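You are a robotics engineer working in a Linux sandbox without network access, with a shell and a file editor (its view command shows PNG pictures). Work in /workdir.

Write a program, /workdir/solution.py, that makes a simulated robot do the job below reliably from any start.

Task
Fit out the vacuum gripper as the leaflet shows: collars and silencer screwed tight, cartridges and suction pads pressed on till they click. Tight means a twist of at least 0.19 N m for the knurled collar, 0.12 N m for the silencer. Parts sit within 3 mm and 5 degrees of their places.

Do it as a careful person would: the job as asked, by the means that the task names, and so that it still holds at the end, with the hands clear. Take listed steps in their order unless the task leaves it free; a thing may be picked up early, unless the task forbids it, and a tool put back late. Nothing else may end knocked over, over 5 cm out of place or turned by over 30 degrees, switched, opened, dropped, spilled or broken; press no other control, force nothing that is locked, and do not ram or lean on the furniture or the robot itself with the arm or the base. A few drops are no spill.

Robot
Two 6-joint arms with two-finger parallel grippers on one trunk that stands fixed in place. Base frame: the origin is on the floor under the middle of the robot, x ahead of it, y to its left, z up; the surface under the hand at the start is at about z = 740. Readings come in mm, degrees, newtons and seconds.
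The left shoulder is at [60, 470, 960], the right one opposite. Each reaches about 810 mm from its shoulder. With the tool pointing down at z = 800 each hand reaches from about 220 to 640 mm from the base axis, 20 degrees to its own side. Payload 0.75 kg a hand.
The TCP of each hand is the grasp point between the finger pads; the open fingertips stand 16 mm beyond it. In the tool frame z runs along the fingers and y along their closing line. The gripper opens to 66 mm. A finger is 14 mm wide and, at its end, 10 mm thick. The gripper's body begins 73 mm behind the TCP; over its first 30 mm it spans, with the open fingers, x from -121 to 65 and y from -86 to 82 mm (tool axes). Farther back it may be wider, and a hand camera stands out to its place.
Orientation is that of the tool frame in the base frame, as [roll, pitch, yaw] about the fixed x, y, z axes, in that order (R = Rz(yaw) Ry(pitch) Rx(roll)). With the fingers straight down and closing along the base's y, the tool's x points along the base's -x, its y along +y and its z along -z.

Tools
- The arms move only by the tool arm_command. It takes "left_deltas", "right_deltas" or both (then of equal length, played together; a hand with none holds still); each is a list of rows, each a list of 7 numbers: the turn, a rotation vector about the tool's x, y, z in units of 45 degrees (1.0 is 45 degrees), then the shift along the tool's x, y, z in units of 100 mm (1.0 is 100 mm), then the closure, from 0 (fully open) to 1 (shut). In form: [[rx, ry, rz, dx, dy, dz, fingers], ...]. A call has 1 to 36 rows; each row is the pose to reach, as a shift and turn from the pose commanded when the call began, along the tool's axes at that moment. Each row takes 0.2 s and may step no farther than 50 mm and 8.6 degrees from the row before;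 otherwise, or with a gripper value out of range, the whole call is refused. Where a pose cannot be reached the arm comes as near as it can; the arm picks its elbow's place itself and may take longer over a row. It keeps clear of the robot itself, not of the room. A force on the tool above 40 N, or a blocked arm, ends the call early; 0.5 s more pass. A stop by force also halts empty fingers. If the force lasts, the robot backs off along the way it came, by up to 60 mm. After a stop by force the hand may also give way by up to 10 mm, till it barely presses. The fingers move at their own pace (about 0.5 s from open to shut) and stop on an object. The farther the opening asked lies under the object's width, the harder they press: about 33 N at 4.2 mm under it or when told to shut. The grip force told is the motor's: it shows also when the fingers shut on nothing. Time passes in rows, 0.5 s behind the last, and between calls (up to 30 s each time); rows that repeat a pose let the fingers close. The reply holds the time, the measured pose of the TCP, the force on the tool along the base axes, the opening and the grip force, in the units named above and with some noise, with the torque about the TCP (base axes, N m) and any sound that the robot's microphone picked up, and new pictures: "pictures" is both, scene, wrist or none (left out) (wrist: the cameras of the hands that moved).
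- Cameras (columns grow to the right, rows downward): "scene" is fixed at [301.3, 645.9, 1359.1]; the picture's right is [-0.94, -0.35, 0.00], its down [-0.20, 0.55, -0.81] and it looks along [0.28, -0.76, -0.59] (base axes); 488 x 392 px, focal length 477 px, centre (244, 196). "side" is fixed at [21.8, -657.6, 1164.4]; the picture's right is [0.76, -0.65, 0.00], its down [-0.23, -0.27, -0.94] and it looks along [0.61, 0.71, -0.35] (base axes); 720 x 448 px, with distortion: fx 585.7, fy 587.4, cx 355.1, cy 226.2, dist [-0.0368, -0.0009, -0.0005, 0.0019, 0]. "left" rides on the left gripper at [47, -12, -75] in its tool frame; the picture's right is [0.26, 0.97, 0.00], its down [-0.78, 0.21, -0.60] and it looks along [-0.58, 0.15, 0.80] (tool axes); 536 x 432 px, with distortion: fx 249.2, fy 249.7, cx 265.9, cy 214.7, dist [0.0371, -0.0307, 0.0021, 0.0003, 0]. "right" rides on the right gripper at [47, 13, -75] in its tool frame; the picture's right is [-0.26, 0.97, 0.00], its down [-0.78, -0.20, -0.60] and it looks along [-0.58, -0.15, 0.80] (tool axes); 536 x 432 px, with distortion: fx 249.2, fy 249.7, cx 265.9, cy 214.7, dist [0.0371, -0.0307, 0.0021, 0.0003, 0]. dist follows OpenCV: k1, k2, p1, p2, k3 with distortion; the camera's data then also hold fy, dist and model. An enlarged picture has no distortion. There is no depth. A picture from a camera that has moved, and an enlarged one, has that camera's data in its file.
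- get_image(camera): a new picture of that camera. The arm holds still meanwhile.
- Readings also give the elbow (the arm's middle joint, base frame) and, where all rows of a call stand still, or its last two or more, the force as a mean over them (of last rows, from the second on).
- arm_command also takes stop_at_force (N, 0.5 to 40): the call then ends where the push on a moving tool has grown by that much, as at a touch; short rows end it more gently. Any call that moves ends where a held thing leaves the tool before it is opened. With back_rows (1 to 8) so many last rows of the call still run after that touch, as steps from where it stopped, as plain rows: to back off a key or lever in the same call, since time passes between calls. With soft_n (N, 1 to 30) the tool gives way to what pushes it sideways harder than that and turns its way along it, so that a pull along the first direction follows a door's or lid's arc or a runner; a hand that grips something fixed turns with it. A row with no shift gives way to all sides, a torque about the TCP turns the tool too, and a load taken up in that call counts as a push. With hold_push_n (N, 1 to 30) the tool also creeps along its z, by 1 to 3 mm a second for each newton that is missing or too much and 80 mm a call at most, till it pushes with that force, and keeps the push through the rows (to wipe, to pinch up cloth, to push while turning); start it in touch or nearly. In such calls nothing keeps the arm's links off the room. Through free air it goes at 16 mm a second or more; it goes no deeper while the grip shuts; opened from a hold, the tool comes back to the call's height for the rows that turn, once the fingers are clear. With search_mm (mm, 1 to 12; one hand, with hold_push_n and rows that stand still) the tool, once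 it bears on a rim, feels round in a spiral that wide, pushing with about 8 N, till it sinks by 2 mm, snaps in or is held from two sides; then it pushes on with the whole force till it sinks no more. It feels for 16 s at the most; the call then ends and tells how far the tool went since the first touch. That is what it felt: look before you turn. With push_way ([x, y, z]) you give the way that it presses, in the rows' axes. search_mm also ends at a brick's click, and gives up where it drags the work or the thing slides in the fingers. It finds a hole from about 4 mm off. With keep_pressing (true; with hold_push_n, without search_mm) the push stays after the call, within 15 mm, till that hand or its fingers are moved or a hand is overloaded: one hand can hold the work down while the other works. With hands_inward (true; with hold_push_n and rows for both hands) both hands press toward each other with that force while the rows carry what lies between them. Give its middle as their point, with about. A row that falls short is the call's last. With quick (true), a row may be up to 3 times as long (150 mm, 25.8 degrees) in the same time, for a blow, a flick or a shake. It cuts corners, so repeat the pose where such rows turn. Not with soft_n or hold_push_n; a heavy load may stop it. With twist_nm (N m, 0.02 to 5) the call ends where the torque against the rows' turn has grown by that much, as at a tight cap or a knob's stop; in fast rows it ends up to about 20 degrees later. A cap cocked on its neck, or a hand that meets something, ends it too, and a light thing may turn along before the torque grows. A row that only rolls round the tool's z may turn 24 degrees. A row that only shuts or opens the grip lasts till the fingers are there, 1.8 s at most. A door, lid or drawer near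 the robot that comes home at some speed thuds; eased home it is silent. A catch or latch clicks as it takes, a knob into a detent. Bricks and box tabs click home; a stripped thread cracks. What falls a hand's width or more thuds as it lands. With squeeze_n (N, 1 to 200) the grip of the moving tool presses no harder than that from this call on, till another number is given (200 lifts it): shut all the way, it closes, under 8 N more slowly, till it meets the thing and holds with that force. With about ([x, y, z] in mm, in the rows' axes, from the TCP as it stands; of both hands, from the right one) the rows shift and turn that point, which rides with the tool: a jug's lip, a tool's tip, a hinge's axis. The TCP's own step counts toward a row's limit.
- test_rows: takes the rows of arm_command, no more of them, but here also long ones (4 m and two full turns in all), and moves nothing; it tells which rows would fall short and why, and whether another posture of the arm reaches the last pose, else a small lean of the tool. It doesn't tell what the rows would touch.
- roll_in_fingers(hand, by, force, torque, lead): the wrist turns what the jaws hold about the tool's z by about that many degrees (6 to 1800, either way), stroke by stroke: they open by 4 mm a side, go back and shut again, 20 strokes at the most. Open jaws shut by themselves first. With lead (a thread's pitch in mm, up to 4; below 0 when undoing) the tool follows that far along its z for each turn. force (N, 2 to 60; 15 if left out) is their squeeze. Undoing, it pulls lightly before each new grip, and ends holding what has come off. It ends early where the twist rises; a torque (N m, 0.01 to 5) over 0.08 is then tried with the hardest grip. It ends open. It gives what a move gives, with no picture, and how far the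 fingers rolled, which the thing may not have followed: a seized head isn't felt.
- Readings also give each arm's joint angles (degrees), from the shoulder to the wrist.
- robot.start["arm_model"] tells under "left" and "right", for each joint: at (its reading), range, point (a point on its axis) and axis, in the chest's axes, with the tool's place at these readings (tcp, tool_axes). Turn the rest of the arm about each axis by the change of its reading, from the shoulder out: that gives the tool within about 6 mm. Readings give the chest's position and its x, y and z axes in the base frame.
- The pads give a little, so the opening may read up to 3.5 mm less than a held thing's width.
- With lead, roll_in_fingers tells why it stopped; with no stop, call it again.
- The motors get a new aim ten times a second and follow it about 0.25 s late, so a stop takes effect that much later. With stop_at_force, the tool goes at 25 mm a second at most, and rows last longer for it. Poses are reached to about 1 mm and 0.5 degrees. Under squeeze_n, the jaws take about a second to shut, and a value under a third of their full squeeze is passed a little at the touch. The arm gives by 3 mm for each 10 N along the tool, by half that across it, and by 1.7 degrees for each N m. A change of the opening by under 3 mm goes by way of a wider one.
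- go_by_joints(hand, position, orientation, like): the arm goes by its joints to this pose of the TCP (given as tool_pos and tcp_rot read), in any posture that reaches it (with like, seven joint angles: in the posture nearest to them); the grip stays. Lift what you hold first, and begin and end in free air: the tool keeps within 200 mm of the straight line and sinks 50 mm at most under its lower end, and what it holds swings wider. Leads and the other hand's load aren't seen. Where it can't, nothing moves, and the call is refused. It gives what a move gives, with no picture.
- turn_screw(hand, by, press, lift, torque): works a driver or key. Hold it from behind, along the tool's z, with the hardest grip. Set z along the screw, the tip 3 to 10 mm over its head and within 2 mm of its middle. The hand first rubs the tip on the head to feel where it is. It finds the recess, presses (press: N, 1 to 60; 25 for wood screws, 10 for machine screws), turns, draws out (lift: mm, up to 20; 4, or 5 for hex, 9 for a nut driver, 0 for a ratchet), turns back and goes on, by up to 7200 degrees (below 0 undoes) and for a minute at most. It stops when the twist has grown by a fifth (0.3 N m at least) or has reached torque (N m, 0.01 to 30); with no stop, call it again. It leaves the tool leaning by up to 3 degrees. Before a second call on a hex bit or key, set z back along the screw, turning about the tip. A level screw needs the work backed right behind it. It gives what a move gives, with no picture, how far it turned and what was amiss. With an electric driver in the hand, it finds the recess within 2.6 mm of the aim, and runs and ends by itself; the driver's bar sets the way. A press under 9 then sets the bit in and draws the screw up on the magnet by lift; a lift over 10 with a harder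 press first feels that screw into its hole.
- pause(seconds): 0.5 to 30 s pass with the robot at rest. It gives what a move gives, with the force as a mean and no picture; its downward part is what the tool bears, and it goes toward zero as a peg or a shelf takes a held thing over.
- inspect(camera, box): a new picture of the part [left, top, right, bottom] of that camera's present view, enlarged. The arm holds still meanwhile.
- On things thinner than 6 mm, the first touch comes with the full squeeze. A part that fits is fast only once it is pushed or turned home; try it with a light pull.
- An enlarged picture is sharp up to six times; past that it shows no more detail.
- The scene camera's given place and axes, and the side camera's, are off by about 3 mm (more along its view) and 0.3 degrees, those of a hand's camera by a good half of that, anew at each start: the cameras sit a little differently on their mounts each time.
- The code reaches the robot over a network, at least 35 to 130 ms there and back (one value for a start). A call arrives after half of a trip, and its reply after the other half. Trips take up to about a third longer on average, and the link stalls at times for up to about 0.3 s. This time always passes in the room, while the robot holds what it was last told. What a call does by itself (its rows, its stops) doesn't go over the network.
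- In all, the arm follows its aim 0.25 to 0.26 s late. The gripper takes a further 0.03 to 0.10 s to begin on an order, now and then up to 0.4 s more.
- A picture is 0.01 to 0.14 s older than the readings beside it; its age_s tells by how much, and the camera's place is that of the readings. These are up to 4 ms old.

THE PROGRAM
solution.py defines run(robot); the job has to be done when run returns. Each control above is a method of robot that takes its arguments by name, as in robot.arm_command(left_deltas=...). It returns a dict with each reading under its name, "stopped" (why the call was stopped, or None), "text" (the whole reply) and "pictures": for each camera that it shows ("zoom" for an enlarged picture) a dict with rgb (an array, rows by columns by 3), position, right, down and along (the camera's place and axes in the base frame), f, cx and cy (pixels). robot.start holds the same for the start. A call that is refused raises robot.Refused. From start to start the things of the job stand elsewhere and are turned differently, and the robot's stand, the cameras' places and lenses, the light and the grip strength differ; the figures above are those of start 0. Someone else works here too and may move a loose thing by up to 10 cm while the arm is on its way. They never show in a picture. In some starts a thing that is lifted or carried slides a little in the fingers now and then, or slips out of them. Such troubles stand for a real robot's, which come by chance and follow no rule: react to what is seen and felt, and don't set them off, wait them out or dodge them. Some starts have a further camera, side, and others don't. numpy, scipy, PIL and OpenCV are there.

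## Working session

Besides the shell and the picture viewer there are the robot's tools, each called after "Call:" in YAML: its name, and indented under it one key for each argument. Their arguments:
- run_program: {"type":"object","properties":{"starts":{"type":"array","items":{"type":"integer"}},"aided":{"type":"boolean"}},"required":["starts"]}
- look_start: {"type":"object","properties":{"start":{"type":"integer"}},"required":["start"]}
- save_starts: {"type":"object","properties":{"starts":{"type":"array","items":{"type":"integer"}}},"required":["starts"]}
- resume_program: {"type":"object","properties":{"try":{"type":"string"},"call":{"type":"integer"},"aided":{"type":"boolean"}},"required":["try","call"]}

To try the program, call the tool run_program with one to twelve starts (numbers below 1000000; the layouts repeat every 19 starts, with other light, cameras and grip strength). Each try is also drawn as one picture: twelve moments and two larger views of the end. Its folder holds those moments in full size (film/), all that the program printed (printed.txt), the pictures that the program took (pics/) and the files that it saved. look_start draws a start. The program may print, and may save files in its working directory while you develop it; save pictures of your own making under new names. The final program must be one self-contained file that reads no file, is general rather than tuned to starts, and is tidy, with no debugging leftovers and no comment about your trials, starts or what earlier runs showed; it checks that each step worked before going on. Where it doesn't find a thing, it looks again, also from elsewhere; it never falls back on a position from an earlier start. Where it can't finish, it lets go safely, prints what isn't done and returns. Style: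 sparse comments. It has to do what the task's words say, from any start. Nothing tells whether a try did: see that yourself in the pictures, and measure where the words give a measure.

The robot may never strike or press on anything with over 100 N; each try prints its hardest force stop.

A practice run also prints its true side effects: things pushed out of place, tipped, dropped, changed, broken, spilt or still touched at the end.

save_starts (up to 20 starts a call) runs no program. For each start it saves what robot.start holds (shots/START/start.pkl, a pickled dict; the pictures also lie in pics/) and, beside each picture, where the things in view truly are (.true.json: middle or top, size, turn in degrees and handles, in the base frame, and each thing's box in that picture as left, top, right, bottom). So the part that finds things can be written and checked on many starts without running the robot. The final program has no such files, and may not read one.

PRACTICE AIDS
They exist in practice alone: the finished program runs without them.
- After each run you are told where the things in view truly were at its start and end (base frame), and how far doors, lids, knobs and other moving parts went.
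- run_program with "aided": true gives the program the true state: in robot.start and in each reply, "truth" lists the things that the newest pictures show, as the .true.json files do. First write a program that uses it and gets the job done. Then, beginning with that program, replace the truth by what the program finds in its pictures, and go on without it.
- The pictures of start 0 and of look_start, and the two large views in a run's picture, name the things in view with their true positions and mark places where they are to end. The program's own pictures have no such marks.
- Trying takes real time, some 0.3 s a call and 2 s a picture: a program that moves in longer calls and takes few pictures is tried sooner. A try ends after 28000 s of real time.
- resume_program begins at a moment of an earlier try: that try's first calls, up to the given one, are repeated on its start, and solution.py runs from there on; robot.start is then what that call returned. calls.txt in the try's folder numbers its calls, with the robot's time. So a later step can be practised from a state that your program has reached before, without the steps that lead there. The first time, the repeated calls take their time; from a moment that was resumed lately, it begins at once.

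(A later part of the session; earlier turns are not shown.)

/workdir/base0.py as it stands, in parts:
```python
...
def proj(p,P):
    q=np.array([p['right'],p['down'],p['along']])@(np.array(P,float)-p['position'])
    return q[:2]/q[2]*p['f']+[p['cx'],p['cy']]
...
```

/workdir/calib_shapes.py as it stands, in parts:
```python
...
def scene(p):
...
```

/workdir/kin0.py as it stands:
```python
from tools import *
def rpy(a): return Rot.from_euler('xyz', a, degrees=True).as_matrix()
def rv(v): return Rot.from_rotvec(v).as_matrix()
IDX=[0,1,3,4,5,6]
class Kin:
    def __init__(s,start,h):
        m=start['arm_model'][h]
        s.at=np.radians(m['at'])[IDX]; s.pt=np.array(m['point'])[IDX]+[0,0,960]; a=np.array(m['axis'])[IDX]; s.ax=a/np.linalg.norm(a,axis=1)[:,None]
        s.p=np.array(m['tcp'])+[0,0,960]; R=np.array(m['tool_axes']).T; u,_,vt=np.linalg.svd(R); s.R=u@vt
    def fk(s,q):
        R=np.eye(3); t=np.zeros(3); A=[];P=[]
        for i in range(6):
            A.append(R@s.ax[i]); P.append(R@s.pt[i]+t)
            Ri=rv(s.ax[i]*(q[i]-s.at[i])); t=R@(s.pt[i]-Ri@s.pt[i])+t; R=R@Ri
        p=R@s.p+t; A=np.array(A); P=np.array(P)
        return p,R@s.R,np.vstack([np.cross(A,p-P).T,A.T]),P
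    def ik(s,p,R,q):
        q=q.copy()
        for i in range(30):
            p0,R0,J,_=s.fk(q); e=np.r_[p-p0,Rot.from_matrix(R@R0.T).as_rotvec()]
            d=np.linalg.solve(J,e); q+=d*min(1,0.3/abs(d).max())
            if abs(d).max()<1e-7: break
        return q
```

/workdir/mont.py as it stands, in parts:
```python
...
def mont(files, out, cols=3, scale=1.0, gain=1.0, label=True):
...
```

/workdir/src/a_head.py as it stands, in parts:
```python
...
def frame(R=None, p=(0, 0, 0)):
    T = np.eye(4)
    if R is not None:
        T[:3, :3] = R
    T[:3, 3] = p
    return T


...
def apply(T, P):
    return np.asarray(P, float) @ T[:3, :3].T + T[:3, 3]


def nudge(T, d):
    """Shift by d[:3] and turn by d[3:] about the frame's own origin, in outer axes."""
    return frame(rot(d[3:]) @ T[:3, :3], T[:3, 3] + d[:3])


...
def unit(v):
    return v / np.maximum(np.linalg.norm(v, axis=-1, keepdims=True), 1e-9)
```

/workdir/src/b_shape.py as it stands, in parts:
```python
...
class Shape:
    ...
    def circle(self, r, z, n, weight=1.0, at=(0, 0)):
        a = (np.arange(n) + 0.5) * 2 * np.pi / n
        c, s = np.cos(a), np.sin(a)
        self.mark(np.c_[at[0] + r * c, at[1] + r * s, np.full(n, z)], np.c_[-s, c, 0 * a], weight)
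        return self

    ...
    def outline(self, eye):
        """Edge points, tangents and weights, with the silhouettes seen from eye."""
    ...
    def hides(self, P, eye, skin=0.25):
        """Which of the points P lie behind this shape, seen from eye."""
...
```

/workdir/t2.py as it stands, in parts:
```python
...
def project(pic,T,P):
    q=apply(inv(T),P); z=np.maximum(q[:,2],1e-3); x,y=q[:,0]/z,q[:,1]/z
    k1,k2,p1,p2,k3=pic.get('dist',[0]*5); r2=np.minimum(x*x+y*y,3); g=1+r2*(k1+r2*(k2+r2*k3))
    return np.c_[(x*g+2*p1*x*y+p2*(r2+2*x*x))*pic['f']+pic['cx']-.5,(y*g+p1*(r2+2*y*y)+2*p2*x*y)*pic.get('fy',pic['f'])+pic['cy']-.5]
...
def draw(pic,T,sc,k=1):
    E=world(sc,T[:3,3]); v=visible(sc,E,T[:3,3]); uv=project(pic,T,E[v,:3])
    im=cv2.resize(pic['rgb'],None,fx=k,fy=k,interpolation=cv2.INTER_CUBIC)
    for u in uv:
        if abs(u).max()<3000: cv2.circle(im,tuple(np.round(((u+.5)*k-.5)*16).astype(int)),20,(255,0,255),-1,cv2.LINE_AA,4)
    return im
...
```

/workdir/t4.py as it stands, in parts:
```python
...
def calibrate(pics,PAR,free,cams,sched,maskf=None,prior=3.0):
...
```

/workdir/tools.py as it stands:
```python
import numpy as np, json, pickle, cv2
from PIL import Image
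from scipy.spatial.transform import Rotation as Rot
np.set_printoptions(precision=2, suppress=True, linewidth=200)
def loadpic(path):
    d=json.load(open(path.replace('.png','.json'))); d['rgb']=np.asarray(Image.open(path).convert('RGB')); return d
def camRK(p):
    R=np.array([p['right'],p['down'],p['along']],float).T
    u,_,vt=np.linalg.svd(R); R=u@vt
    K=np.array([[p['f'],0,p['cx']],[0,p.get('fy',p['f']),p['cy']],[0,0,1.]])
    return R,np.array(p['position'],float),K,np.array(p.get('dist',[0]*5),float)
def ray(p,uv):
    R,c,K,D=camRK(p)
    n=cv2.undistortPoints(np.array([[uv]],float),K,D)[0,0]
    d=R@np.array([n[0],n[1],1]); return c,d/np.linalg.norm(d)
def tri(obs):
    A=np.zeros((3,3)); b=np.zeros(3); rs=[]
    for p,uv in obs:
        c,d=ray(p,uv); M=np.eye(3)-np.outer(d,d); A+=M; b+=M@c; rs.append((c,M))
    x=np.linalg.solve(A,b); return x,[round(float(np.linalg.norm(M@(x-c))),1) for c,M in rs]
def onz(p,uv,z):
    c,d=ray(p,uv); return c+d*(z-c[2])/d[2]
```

View /workdir/v/a.png

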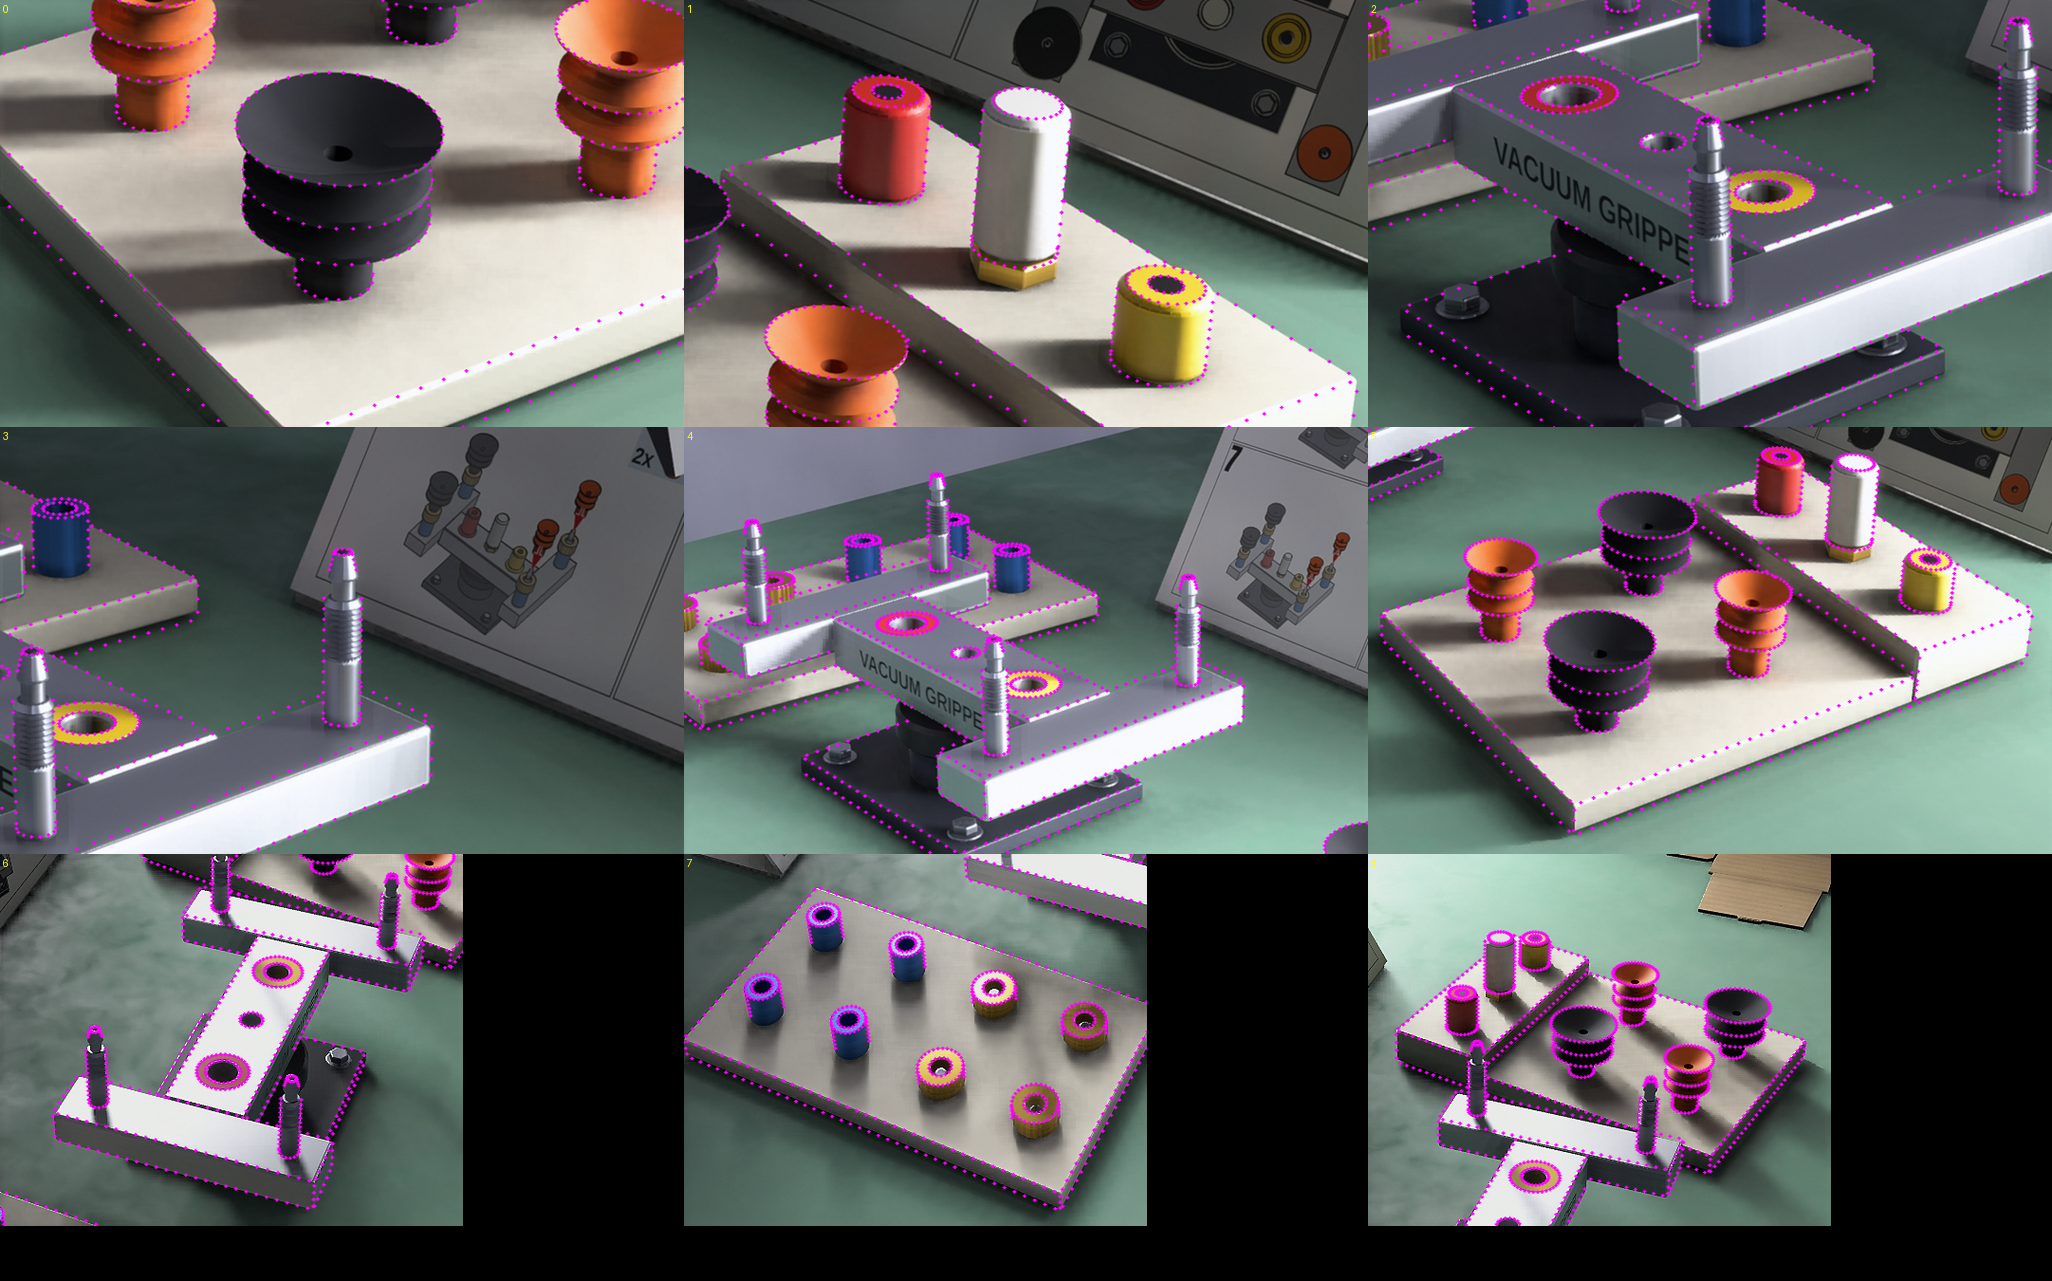

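```bash
cd /workdir; cat > t5.py <<'EOF'
from t4 import *
from kin0 import rpy
st,log=pickle.load(open('runs/003_start0/log.pkl','rb'))
def hand_pics(log):
    out=[]; last=None
    for name,tag,kw,r in log:
        if 'left_tool_pos' in r: last=r
        for cam,p in r.get('pictures',{}).items():
            h=kw.get('camera')
            if h in('left','right'):
                p['tool']=frame(rpy(last[h+'_tcp_rot']),last[h+'_tool_pos']); p['open']=last[h+'_opening']; p['hand']=h; p['zoom']=cam=='zoom'; p['q']=last[h+'_joint angles']; out.append(p)
    return out
def finger(o,s):
    return np.array([(x*w,s*(o/2+y),z) for z,w,y0,y1 in FING for x in(-1,1) for y in(y0,y1)],float)
FING=((16.5,6,0,2.5),(-38,25,3.5,23),(-47,32,4,25),(-58,32,4.5,25))
if __name__=='__main__':
    P=hand_pics(log); print(log[4][3].keys())
    ims=[]
    for p in P:
        R,c,K,D=camRK(p); M=inv(p['tool'])@frame(R,c)
        if p['zoom']: continue
        print(p['hand'],p['open'],M[:3,3],M[:3,2])
        im=p['rgb'].copy()
        for s in(-1,1):
            V=finger(p['open'],s); V=V[cv2.convexHull((apply(inv(M),V)[:,:2]/apply(inv(M),V)[:,2:]).astype(np.float32),returnPoints=False)[:,0]]
            pts=np.concatenate([a+np.linspace(0,1,30)[:,None]*(b-a) for a,b in zip(V,np.roll(V,1,0))])
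            uv=project(p,M,pts); cv2.polylines(im,[np.round(uv*16).astype(np.int32)],False,(255,0,255),1,cv2.LINE_AA,4)
        ims.append(np.clip(im*1.3,0,255).astype(np.uint8))
    mont([ims[i] for i in(0,7,12,13,14,15)],'v/a.png',3,1.2)
EOF
python3 t5.py
```

```text
dict_keys(['stopped', 'text', '2.02 times; it has an f, cx and cy of its own', 'pictures'])
left 66.1 [ 47.29 -10.47 -74.97] [-0.58  0.15  0.8 ]
left 66.1 [ 47.05 -13.36 -76.72] [-0.58  0.15  0.8 ]
left 66.1 [ 47.29 -13.39 -76.05] [-0.58  0.15  0.8 ]
left 66.1 [ 47.17 -11.08 -76.18] [-0.58  0.15  0.8 ]
left 66.1 [ 48.74 -14.52 -77.13] [-0.58  0.15  0.8 ]
left 66.1 [ 46.92 -11.38 -75.96] [-0.58  0.15  0.8 ]
left 66.1 [ 46.24 -12.64 -74.31] [-0.58  0.15  0.8 ]
right 66.0 [ 46.47  12.36 -74.8 ] [-0.58 -0.15  0.8 ]
right 66.0 [ 47.95  11.37 -75.36] [-0.57 -0.15  0.8 ]
right 66.0 [ 47.71  12.15 -73.83] [-0.58 -0.15  0.8 ]
right 66.0 [ 49.44  13.69 -76.75] [-0.58 -0.15  0.8 ]
right 66.0 [ 47.69  12.03 -75.16] [-0.58 -0.15  0.8 ]
right 46.0 [ 48.    12.32 -74.65] [-0.58 -0.15  0.8 ]
right 26.0 [ 47.42  13.54 -75.17] [-0.58 -0.15  0.8 ]
right 13.0 [ 48.19  12.59 -75.92] [-0.57 -0.15  0.8 ]
right 0.0 [ 46.21  13.62 -73.98] [-0.58 -0.15  0.8 ]
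```

View /workdir/v/a.png

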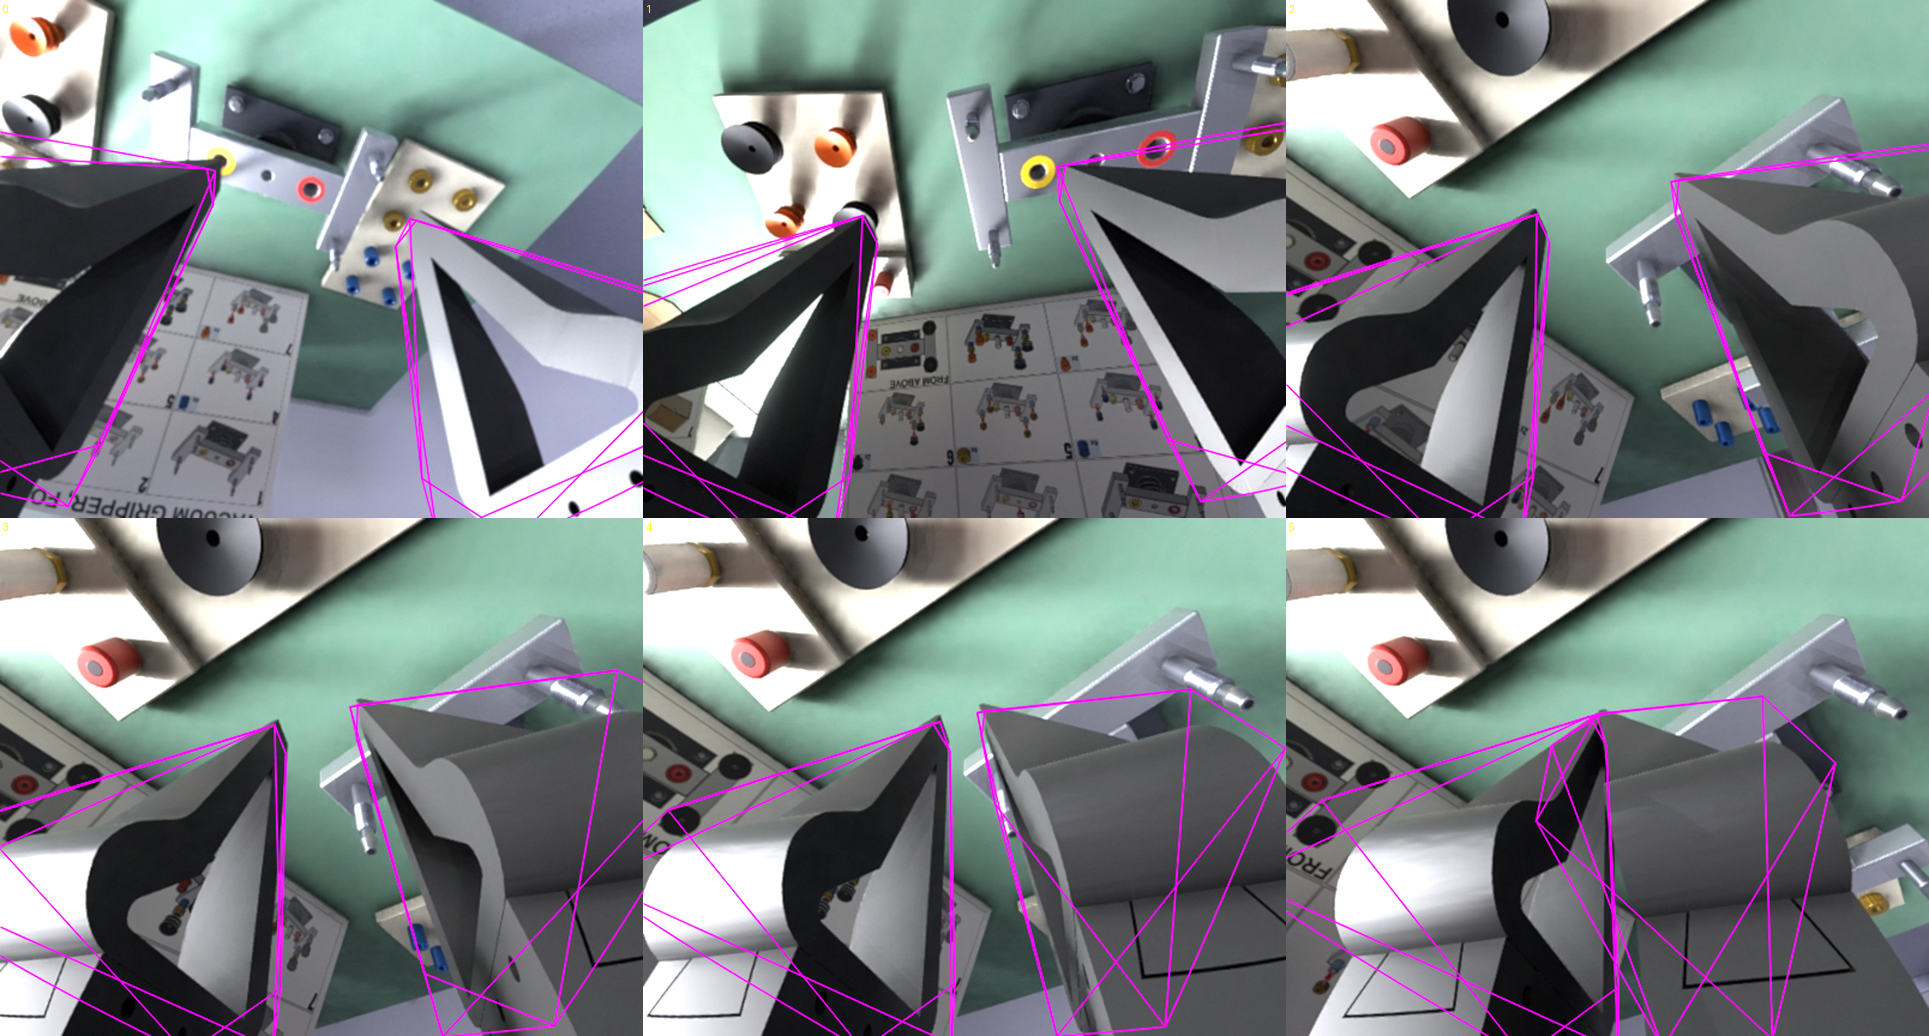

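```bash
cd /workdir; cat > src/d_see.py <<'EOF'
# ---------------------------------------------------------------- seeing

class View:
    """One picture with its lens."""

    def __init__(self, pic):
        self.rgb = pic["rgb"]
        self.focal = np.array([pic["f"], pic.get("fy", pic["f"])])
        self.centre = np.array([pic["cx"], pic["cy"]]) - 0.5
        self.dist = pic.get("dist", [0] * 5)
        u, _, vt = np.linalg.svd(np.array([pic["right"], pic["down"], pic["along"]], float).T)
        self.pose = frame(u @ vt, pic["position"])
        self.size = np.array(self.rgb.shape[1::-1])
        self.tone = cv2.GaussianBlur(np.sqrt(self.rgb.astype(np.float32) + 12), (0, 0), 0.7)
        self.maps = None

    def pixels(self, Q):
        x, y = (Q[:, :2] / np.maximum(Q[:, 2:], 1.0)).T
        k1, k2, p1, p2, k3 = self.dist
        r2 = np.minimum(x * x + y * y, 2.5)
        g = 1 + r2 * (k1 + r2 * (k2 + r2 * k3))
        return self.focal * np.c_[x * g + 2 * p1 * x * y + p2 * (r2 + 2 * x * x),
                                  y * g + p1 * (r2 + 2 * y * y) + 2 * p2 * x * y] + self.centre

    def colours(self, uv):
        at = uv.astype(np.float32).reshape(1, -1, 2)
        return cv2.remap(self.rgb, at, None, cv2.INTER_LINEAR)[0].astype(float)

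    def crossings(self, uv, normal, reach):
        """Offsets and strengths of the edges met along each normal."""
        steps = np.arange(-reach - 1, reach + 2)[None, :, None] * normal[:, None]
        along = np.c_[-normal[:, 1], normal[:, 0]]
        strip = sum(cv2.remap(self.tone, ((uv + o * along)[:, None] + steps).astype(np.float32), None,
                              cv2.INTER_LINEAR, borderMode=cv2.BORDER_REPLICATE) for o in (-1.2, 0, 1.2))
        g = np.linalg.norm(strip[:, 2:] - strip[:, :-2], axis=2) / 3
        a, b, c = g[:, :-2], g[:, 1:-1], g[:, 2:]
        peak = (b > a) & (b >= c)
        offset = np.arange(1 - reach, reach) + peak * 0.5 * (a - c) / np.minimum(a - 2 * b + c, -1e-6)
        strength = peak * b * b / (b * b + 0.6)
        keep = np.argsort(-strength, axis=1)[:, :6]
        return np.take_along_axis(offset, keep, 1), np.take_along_axis(strength, keep, 1)

    def edge_maps(self):
        """Half-size maps of edge strength for six directions, less their clutter."""
        if self.maps is None:
            gx, gy = (cv2.Sobel(self.tone, cv2.CV_32F, *o, scale=0.25) for o in ((1, 0), (0, 1)))
            xx, yy, xy = (gx * gx).sum(2), (gy * gy).sum(2), (gx * gy).sum(2)
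            size, angle = np.hypot(xx - yy, 2 * xy), np.arctan2(2 * xy, xx - yy)
            maps = []
            for k in range(6):
                m = size / (size + 1.2) * np.maximum(np.cos(angle - k * np.pi / 3), 0) ** 2
                m = cv2.dilate(m.astype(np.float32), np.ones((3, 3), np.uint8))[::2, ::2]
                maps.append(np.pad(cv2.GaussianBlur(m, (0, 0), 1.0) - cv2.GaussianBlur(m, (0, 0), 6), 1))
            self.maps = np.array(maps)
        return self.maps


class Body:
    """Shapes that move together. free holds, as columns, the nudges it may be off by (one sigma)."""

    def __init__(self, pose, items, free=None):
        self.pose, self.items = pose, items
        self.free = np.zeros((6, 0)) if free is None else free


def on_table(shift, turn=0.0):
    return np.diag([shift, shift, 0, 0, 0, turn * DEG])[:, [0, 1, 5]]


def behind_fingers(Q, fingers, margin):
    """Which points (camera axes) the convex pieces of the fingers cover."""
    xy = Q[:, :2] / np.maximum(Q[:, 2:], 1.0)
    covered = np.zeros(len(Q), bool)
    for V in fingers:
        H = cv2.convexHull((V[:, :2] / V[:, 2:]).astype(np.float32))[:, 0].astype(float)
        side = unit(np.roll(H, -1, 0) - H)
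        out = np.c_[side[:, 1], -side[:, 0]]
        covered |= (xy @ out.T - (H * out).sum(1) < margin).all(1)
    return covered


class Fit:
    """Lays the edges of some bodies onto a picture, by moving the camera and the bodies."""

    def __init__(self, view, eye, free, bodies, screens=(), fingers=(), margin=0.02):
        self.view, self.eye0, self.bodies = view, eye, bodies
        self.frees = [free] + [b.free for b in bodies]
        self.cuts = np.cumsum([0] + [f.shape[1] for f in self.frees])
        self.screens, self.fingers, self.margin = list(screens), fingers, margin
        self.put(np.zeros(self.cuts[-1]))
        self.score, self.spread = 0.0, np.eye(self.cuts[-1])
        self.hits = self.weights = np.zeros(0)
        self.owner = np.zeros((0, 2), int)

    def put(self, x):
        self.x = x
        moves = [f @ x[a:b] for f, a, b in zip(self.frees, self.cuts, self.cuts[1:])]
        self.eye = nudge(self.eye0, moves[0])
        self.poses = [nudge(b.pose, m) for b, m in zip(self.bodies, moves[1:])]

    def sample(self):
        """Picks the edge points that are in plain view."""
        view, eye, to_eye = self.view, self.eye[:3, 3], inv(self.eye)
        solids, rows = list(self.screens), [np.zeros((0, 9))]
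        for i, (body, pose) in enumerate(zip(self.bodies, self.poses)):
            for j, (shape, place) in enumerate(body.items):
                solids.append((shape, pose @ place))
                e = shape.outline(apply(inv(pose @ place), eye))
                e = e[e[:, 6] > 0]
                rows.append(np.c_[apply(place, e[:, :3]), e[:, 3:6] @ place[:3, :3].T, e[:, 6],
                                  np.full(len(e), i), np.full(len(e), j)])
        self.take(np.vstack(rows))
        P = self.placed()[0]
        Q = apply(to_eye, P)
        uv = view.pixels(Q)
        seen = (Q[:, 2] > 20) & (uv > 4).all(1) & (uv < view.size - 5).all(1)
        seen &= ~behind_fingers(Q, self.fingers, self.margin)
        for shape, pose in solids:
            k, back = np.flatnonzero(seen), inv(pose)
            seen[k] = ~shape.hides(apply(back, P[k]), apply(back, eye))
        self.take(self.rows[seen])
        return len(self.rows) >= 12

    def take(self, rows):
        self.rows, self.weights, self.owner = rows, rows[:, 6], rows[:, 7:].astype(int)
        self.hits = np.zeros(len(rows))

    def placed(self):
        T = np.array(self.poses)[self.owner[:, 0]]
        arm, tangent = (np.einsum("nij,nj->ni", T[:, :3, :3], self.rows[:, k:k + 3]) for k in (0, 3))
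        return arm + T[:, :3, 3], tangent, arm

    def flow(self):
        """Pixels of the points, their normals, and how they move with each unknown."""
        P, tangent, arm = self.placed()
        to_eye = inv(self.eye)
        Q = apply(to_eye, P)
        uv = self.view.pixels(Q)
        G = np.stack([(self.view.pixels(Q + 0.01 * a) - uv) / 0.01 for a in self.eye[:3, :3]], 2)
        t = unit(np.einsum("nij,nj->ni", G, tangent))
        J = np.zeros((len(P), 2, len(self.x)))
        for i, (free, a, b) in enumerate(zip(self.frees, self.cuts, self.cuts[1:])):
            if b > a:
                k = self.owner[:, 0] == i - 1 if i else slice(None)
                lever = arm[k] if i else P - self.eye[:3, 3]
                J[k, :, a:b] = (1 if i else -1) * np.concatenate([G[k], np.cross(lever[:, None], G[k])], 2) @ free
        return uv, np.c_[t[:, 1], -t[:, 0]], J

    def settle(self, widths):
        uv, normal, J = self.flow()
        offsets, strengths = self.view.crossings(uv, normal, int(2.2 * widths[0]) + 2)
        J = np.einsum("ni,nij->nj", normal, J)
        step = np.zeros(len(self.x))
        for width in widths:
            miss = offsets - (J @ step)[:, None]
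            w = strengths * np.exp(-0.5 * (miss / width) ** 2)
            self.hits = w.max(1)
            w *= (self.weights / (w.sum(1) + 0.25) / max(width, 1.5) ** 2)[:, None]
            H = J.T @ (J * w.sum(1)[:, None]) + np.eye(len(step))
            step = np.linalg.solve(H, J.T @ (w * offsets).sum(1) - self.x)
        self.spread = np.linalg.inv(H)
        self.put(self.x + step)
        self.score = float(self.hits @ self.weights / self.weights.sum())

    def guesses(self, count):
        """The best places on a grid along the directions in which the picture is least sure."""
        uv, normal, J = (a[::1 + len(self.rows) // 350] for a in self.flow())
        _, size, ways = np.linalg.svd(J.reshape(-1, J.shape[2]) / np.sqrt(len(J)), full_matrices=False)
        steps = np.ceil(2.8 * size[:4] / 3.5).astype(int)
        while np.prod(2 * steps + 1) > 7000:
            steps = np.floor(steps * 0.9).astype(int)
        grid = np.stack(np.meshgrid(*[np.arange(-n, n + 1) * 2.8 / max(n, 1) for n in steps]), -1)
        grid = grid.reshape(-1, len(steps))
        grid = grid[(grid ** 2).sum(1) < 11] @ ways[:len(steps)]
        maps = self.view.edge_maps()
        at = (uv / 2 + 1.5).astype(np.float32) + np.tensordot(grid.astype(np.float32) / 2, J.astype(np.float32), (1, 2))
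        col, row = (np.clip(at[..., k], 0, maps.shape[2 - k] - 1).astype(np.int32) for k in (0, 1))
        way = np.round(np.arctan2(normal[:, 1], normal[:, 0]) * 6 / np.pi).astype(int) % 6
        worth = maps[way, row, col].mean(1) - 0.002 * (grid ** 2).sum(1)
        found = []
        for _ in range(count):
            k = worth.argmax()
            if np.isfinite(worth[k]):
                found.append(self.x + grid[k])
            worth[np.linalg.norm((grid - grid[k]) @ ways.T * size, axis=1) < 8] = -np.inf
        return found

    def run(self, tries=3):
        if not self.sample():
            return self
        results = []
        for x in [self.x] + (self.guesses(tries) if tries else []):
            self.put(x)
            self.settle((5, 4, 3, 2.5, 2))
            self.settle((2.5, 2, 1.5, 1.2))
            results.append((self.score - 0.002 * self.x @ self.x, len(results), self.x))
        self.put(max(results)[2])
        self.score = 0.0
        if self.sample():
            self.settle((2.5, 2, 1.5, 1.2))
            self.settle((1.2, 1.0, 1.0))
        return self

    def support(self, body, item=None):
        """The share of a body's, or of one item's, edges that the picture bears out, and their number."""
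        k = self.owner[:, 0] == body
        if item is not None:
            k &= self.owner[:, 1] == item
        return float(self.hits[k] @ self.weights[k] / max(self.weights[k].sum(), 1e-6)), int(k.sum())


EOF
cat > t6.py <<'EOF'
from t5 import *
exec(open('src/d_see.py').read())
import time
PAR,cams=pickle.load(open('par.pkl','rb'))
def mount(h):
    s=-1 if h=='left' else 1
    R=np.array([[-.26*s,.97,0],[-.78,-.205*s,-.6],[-.58,-.15*s,.8]]).T; u,_,vt=np.linalg.svd(R); return frame(u@vt,(47.3,12.6*s,-75.2))
FSEC=((18.5,6,0,2.5),(-36,23,3.5,23),(-46,30,4,24),(-58,30,4.5,24))
def fingers(o,M):
    return [apply(inv(M),np.array([(x*w,s*(o/2+y),z) for z,w,y0,y1 in sec for x in(-1,1) for y in(y0,y1)],float)) for s in(-1,1) for sec in(FSEC[:2],FSEC[1:])]
def show(fit):
    im=fit.view.rgb.copy(); uv,n,_=fit.flow()
    for u,h in zip(uv,fit.hits): cv2.circle(im,tuple(np.round(u*16).astype(int)),14,(0,255,0) if h>.4 else (255,0,255),-1,cv2.LINE_AA,4)
    return im
if __name__=='__main__':
    PAR.update(top=64.3,btop=64.3,bz1=48.6,at=17)
    sc=scene(PAR); B=[Body(sc[0][1],[(sc[0][0],np.eye(4))])]
    for a,b in((1,10),(10,18)): B.append(Body(sc[a][1],[(s,inv(sc[a][1])@T) for s,T in sc[a:b]],on_table(1,.3)))
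    P=hand_pics(log); ims=[]; out=[]
    for p in P:
        t0=time.time(); v=View(p); M=mount(p['hand'])
        f=Fit(v,v.pose,np.diag([6,6,6,3*DEG,3*DEG,3*DEG]),B,fingers=fingers(p['open'],M)).run()
        e=gap(f.eye@inv(M),v.pose@inv(M)); print(p['hand'],int(p['zoom']),np.array(p['q']).round(),'tool err',e[:3],e[3:]/DEG,'sc %.2f'%f.score,len(f.rows),'%.2fs'%(time.time()-t0))
        if not p['zoom']: ims.append(show(f))
        out.append((p,gap(f.eye,v.pose)))
    pickle.dump(out,open('hp.pkl','wb'))
    mont(ims[:12],'v/a.png',4,.95)
EOF
python3 t6.py
```

```text
left 0 [ 48.  54.   0.  14.  -0. 112.  48.] tool err [ 4.29 -7.95  3.4 ] [-0.46 -2.21  3.76] sc 0.62 1246 0.18s
left 1 [ 48.  54.   0.  14.  -0. 112.  48.] tool err [ 2.52 -7.89  2.62] [-0.58 -2.66  3.99] sc 0.63 916 0.16s
left 0 [ 44.  62.   0.  18.   0. 100.  -1.] tool err [ 3.18 -5.42  0.78] [-0.69 -2.6   3.8 ] sc 0.55 948 0.12s
left 1 [ 44.  62.   0.  18.   0. 100.  -1.] tool err [ 3.75 -5.94  0.56] [-0.48 -2.23  3.78] sc 0.56 423 0.10s
left 0 [ 43.  65.   0.  12.   0. 102.  -2.] tool err [ 5.33 -7.41  1.43] [-0.52 -2.53  3.83] sc 0.58 847 0.12s
left 1 [ 43.  65.   0.  12.   0. 102.  -2.] tool err [ 6.13 -7.44  1.34] [-0.51 -2.03  3.72] sc 0.58 398 0.10s
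left 0 [ 44.  66.   0.  12.   0. 102.   1.] tool err [ 5.2  -8.78  1.17] [-0.56 -2.64  3.94] sc 0.60 812 0.12s
left 1 [ 44.  66.   0.  12.   0. 102.   1.] tool err [ 5.59 -8.58  0.83] [-0.7  -2.46  3.77] sc 0.62 356 0.10s
left 0 [28. 51.  0. 47.  0. 82. -2.] tool err [ 4.54 -3.25 -0.21] [ 0.62 -2.62  3.2 ] sc 0.66 404 0.09s
left 1 [28. 51.  0. 47.  0. 82. -2.] tool err [ 4.73 -3.43 -0.26] [ 0.52 -2.57  3.28] sc 0.69 334 0.09s
left 0 [30. 41.  0. 72. -0. 67. 30.] tool err [ 4.1  -2.98  1.15] [ 0.59 -2.6   2.78] sc 0.68 512 0.09s
left 1 [30. 41.  0. 72. -0. 67. 30.] tool err [ 4.15 -3.34  1.1 ] [ 0.64 -2.53  2.86] sc 0.64 343 0.09s
left 0 [ 42.  67.   0.  13.  -0.  99. -17.] tool err [ 5.34 -7.53  2.17] [-0.71 -2.47  3.76] sc 0.55 892 0.12s
left 1 [ 42.  67.   0.  13.  -0.  99. -17.] tool err [ 5.28 -7.27  1.67] [-0.95 -2.47  3.59] sc 0.59 341 0.12s
right 0 [ 46.  58.   0.  13.  -0. 110.  45.] tool err [ 2.19 -7.69  4.4 ] [-0.91  0.69  2.38] sc 0.68 1088 0.13s
right 1 [ 46.  58.   0.  13.  -0. 110.  45.] tool err [ 1.55 -8.06  0.8 ] [-1.07  0.27  2.55] sc 0.71 635 0.11s
right 0 [44. 59.  0. 25. -0. 96. -1.] tool err [ 3.81 -5.23 -1.25] [-1.58  0.68  2.47] sc 0.66 967 0.12s
right 1 [44. 59.  0. 25. -0. 96. -1.] tool err [ 3.24 -5.28 -2.92] [-1.4   0.21  2.53] sc 0.68 404 0.09s
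right 0 [29. 34.  0. 75.  0. 71. 29.] tool err [ 3.91 -5.14  1.03] [-1.06  1.42  2.64] sc 0.76 582 0.10s
right 1 [29. 34.  0. 75.  0. 71. 29.] tool err [ 3.62 -5.05  1.08] [-1.07  1.31  2.68] sc 0.75 477 0.10s
right 0 [22. 53.  0. 39.  0. 88. -8.] tool err [ 4.77 -4.52 -1.08] [-1.12  1.45  2.5 ] sc 0.72 403 0.09s
right 1 [22. 53.  0. 39.  0. 88. -8.] tool err [ 4.3  -4.57 -0.94] [-1.15  1.16  2.52] sc 0.69 315 0.10s
right 0 [ 36.  65.   0.  17.  -0.  99. -25.] tool err [ 1.28 -7.19 -1.62] [-1.42  0.92  2.5 ] sc 0.68 736 0.11s
right 1 [ 36.  65.   0.  17.  -0.  99. -25.] tool err [ 0.9  -8.25 -0.91] [-1.09  1.28  2.16] sc 0.57 172 0.08s
right 0 [ 36.  65.   0.  17.  -0.  98. -26.] tool err [ 1.14 -7.19 -0.84] [-1.53  1.05  2.45] sc 0.69 539 0.09s
right 0 [ 36.  65.   0.  18.  -0.  98. -26.] tool err [ 1.26 -7.5  -0.61] [-1.56  1.11  2.31] sc 0.72 406 0.08s
right 0 [ 36.  66.   0.  14.  -0. 100. -26.] tool err [ 1.58 -7.35 -2.04] [-1.16  0.95  1.95] sc 0.49 431 0.09s
right 0 [ 36.  67.   0.  13.  -0. 100. -26.] tool err [ 1.71 -6.01 -1.77] [-2.48  0.96  1.74] sc 0.37 686 0.10s
```

View /workdir/v/a.png

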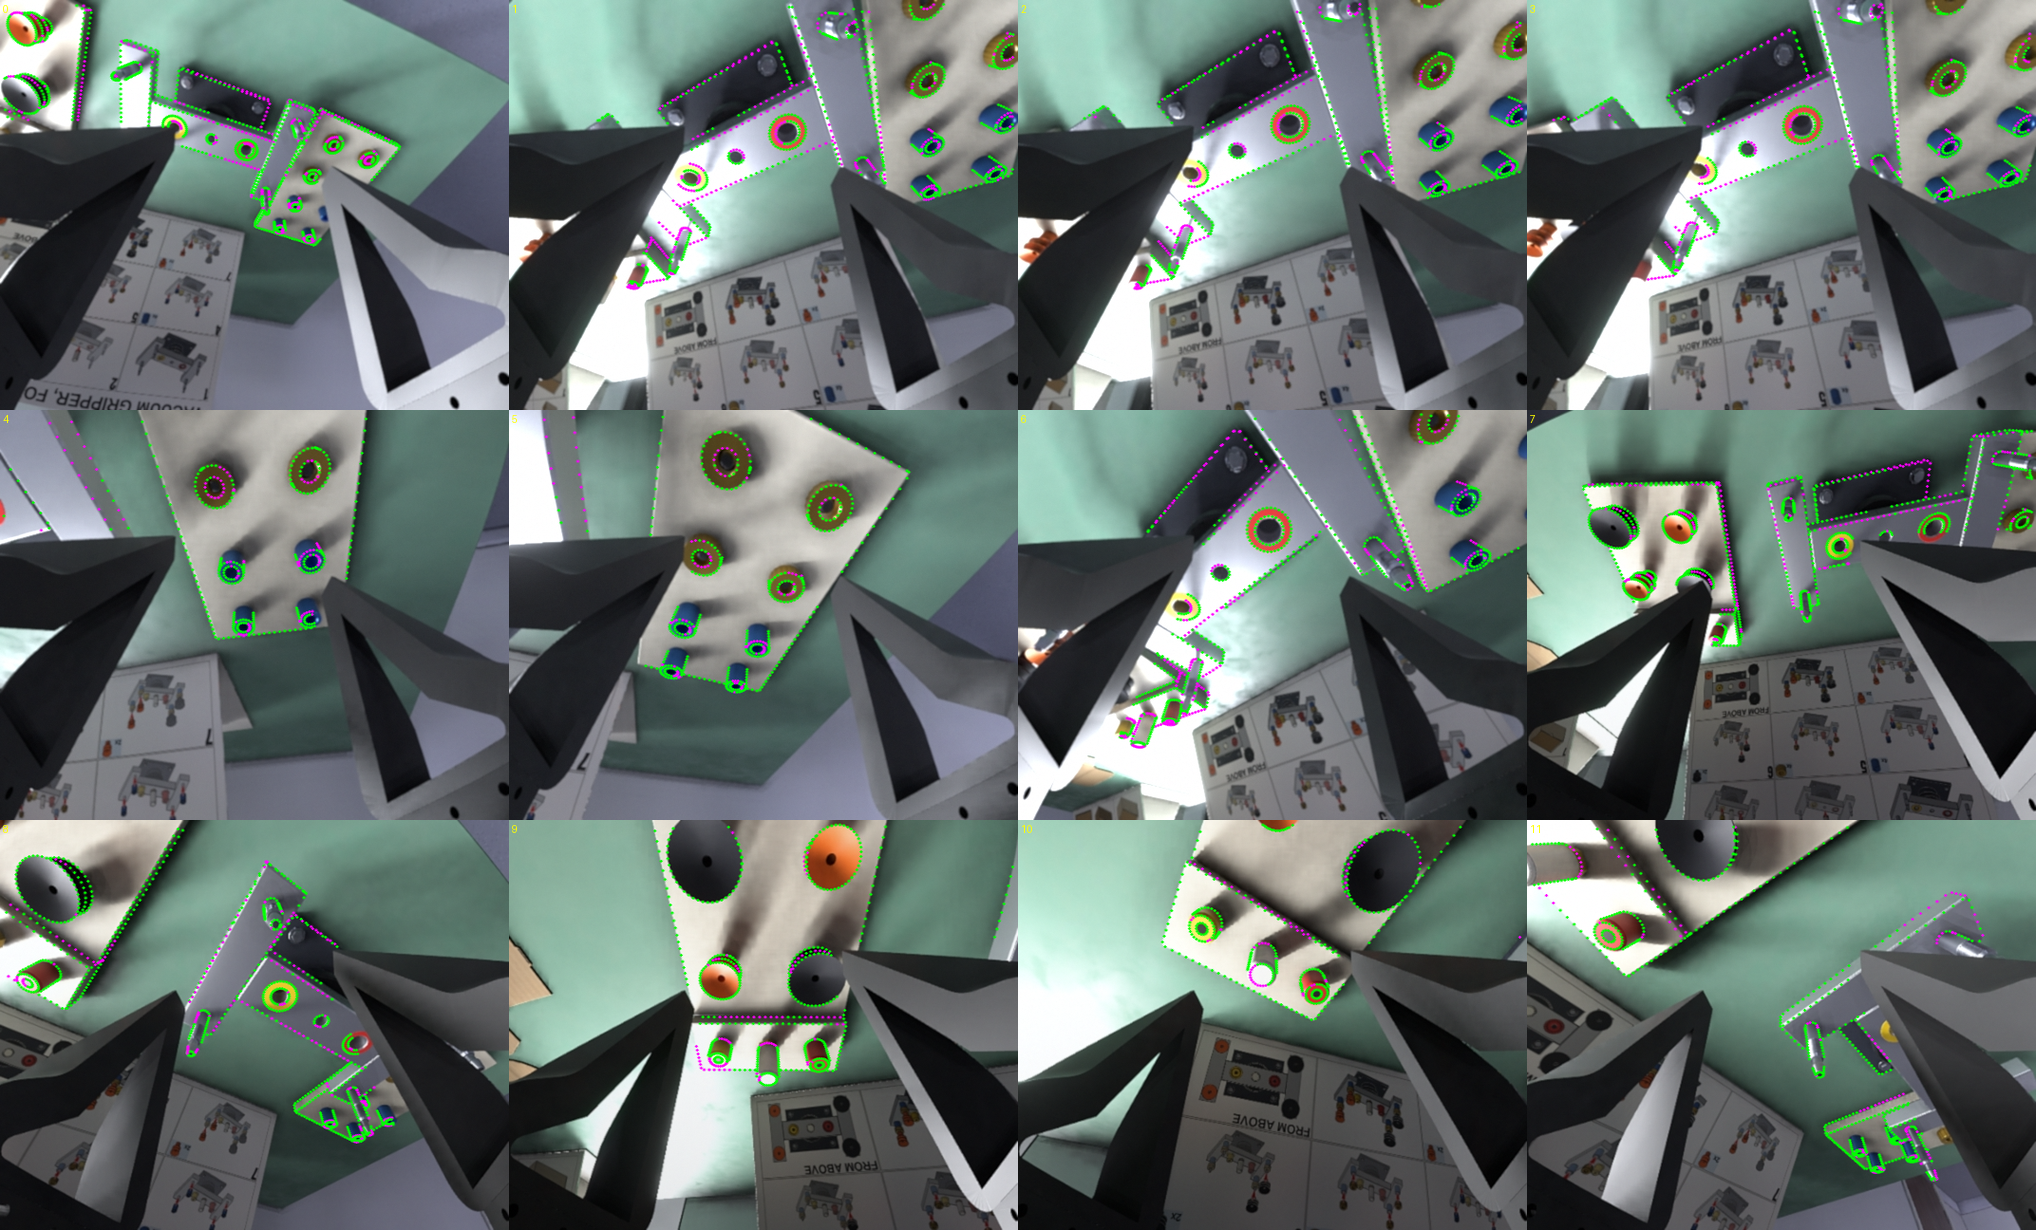

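```bash
cd /workdir; cat > t7.py <<'EOF'
from t6 import *
out=pickle.load(open('hp.pkl','rb'))[:24]
pics=[(loadpic(f'runs/004_start0/pics/{i:03d}_zoom.png'),'side') for i in range(4,11)]+[(loadpic(f'runs/002_start0/pics/{i:03d}_zoom.png'),'side' if i<12 else 'scene') for i in (10,11,13,14,15)]
for i,(p,d) in enumerate(out):
    cid='h%02d'%(i//2); pics.append((p,cid))
    if not p['zoom']: cams[cid]=dict(d=d,s=[30,30,30,.2,.2,.2])
    else: p['position']=out[i-1][0]['position']; p['right']=out[i-1][0]['right']; p['down']=out[i-1][0]['down']; p['along']=out[i-1][0]['along']
def maskf(p,uv):
    if 'hand' not in p: return np.zeros(len(uv),bool)
    xy=(uv-[p['cx'],p['cy']])/p['f']
    return behind_fingers(np.c_[xy,np.ones(len(xy))]*100,fingers(p['open'],mount(p['hand'])),0.03)
PAR.update(top=64.3,btop=64.3,bz1=48.6,at=17,px=50,py=88,ry=44,ppx=-78,ppx2=-4,ppy=36,cpx=80,cpy=48,ai=74,ao=102,bl=74)
free=[k for k in PAR if k not in('Lh','Lhz','bl','sh','ch','ph','eh','fh','mh','px','py','ry','ppx','ppx2','ppy','cpx','cpy','pt','bz0')]
calibrate(pics,PAR,free,cams,[(8,4),(6,3),(5,2),(5,2),(4,1.5)],maskf)
pickle.dump((PAR,cams),open('par2.pkl','wb'))
ims=[]
for i in (4,6,15,25,29,35):
    p,cid=pics[i]; R,c,K,D=camRK(p); ims.append(draw(p,nudge(frame(R,c),cams[cid]['d']),scene(PAR),1.3 if i>11 else 1))
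mont(ims,'v/a.png',3,0.95)
for i in range(0,24,2):
    p=out[i][0]; M=mount(p['hand']); R,c,K,D=camRK(p); T=frame(R,c); e=gap(nudge(T,cams['h%02d'%(i//2)]['d'])@inv(M),T@inv(M)); print(p['hand'],np.array(p['q']).round(),e[:3],e[3:]/DEG)
EOF
time python3 t7.py
```

```text
8 4 med res 0.53 21783
6 3 med res 0.48 21633
5 2 med res 0.44 21603
5 2 med res 0.43 21578
4 1.5 med res 0.42 21575
top=64.22(0.05) btop=63.25(0.06) rz=64.34(0.04) bw=22.00(0.03) bt=21.98(0.11) ax=67.75(0.06) ai=73.55(0.04) ao=102.91(0.05) at=17.91(0.06) rro=13.29(0.02) rri=9.09(0.04) yro=13.44(0.03) yri=6.48(0.06) hr=5.13(0.07) plx=49.12(0.07) ply=59.52(0.09) plt=8.05(0.08) pr=4.79(0.02) br0=4.03(0.09) br1=1.88(0.05) bz1=48.31(0.07) sr=9.08(0.03) si=4.90(0.07) cr=11.98(0.03) ci=5.01(0.06) Lr=20.91(0.02) Lb=19.16(0.03) Lz1=24.81(0.04) Lz2=16.43(0.04) Ls=7.94(0.03) Sr=14.93(0.02) Sb=13.70(0.03) er=10.19(0.04) et=8.63(0.06) ed=3.80(0.05) mr=9.92(0.04) mt=7.55(0.10) sbx=114.47(0.09) sby=64.32(0.05) sbh=14.61(0.07) pbx=114.16(0.07) pby=74.44(0.05) pbh=13.90(0.07) pbs=51.21(0.08) pbt=25.77(0.07) fx=510.20(1.09) fy=19.41(1.14) fa=-0.00(0.00) sx=568.13(1.15) sy=204.22(1.17) sa=-0.07(0.00) qx=532.75(1.16) qy=-237.78(1.15) qa=-0.20(0.00)
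left [ 48.  54.   0.  14.  -0. 112.  48.] [ 1.   -8.48  1.16] [-0.51 -2.64  3.89]
left [ 44.  62.   0.  18.   0. 100.  -1.] [ 1.29 -6.56 -1.12] [-0.48 -2.75  3.71]
left [ 43.  65.   0.  12.   0. 102.  -2.] [ 3.21 -8.08 -0.08] [-0.53 -2.73  3.72]
left [ 44.  66.   0.  12.   0. 102.   1.] [ 3.13 -9.46 -0.24] [-0.55 -2.82  3.81]
left [28. 51.  0. 47.  0. 82. -2.] [ 1.81 -4.42 -1.25] [ 0.43 -2.82  3.25]
left [30. 41.  0. 72. -0. 67. 30.] [ 1.41 -3.95  0.78] [ 0.29 -2.63  2.78]
left [ 42.  67.   0.  13.  -0.  99. -17.] [ 2.94 -8.42  1.33] [-0.55 -2.64  3.63]
right [ 46.  58.   0.  13.  -0. 110.  45.] [-0.3  -7.44  2.12] [-0.88  0.47  2.42]
right [44. 59.  0. 25. -0. 96. -1.] [ 1.52 -5.05 -2.62] [-1.65  0.58  2.56]
right [29. 34.  0. 75.  0. 71. 29.] [ 1.56 -4.58  0.12] [-1.06  1.28  2.76]
right [22. 53.  0. 39.  0. 88. -8.] [ 2.68 -3.86 -2.12] [-1.03  1.68  2.68]
right [ 36.  65.   0.  17.  -0.  99. -25.] [-0.73 -6.65 -2.61] [-1.42  0.94  2.6 ]
real	0m26.479s
user	0m27.529s
sys	0m0.412s
```

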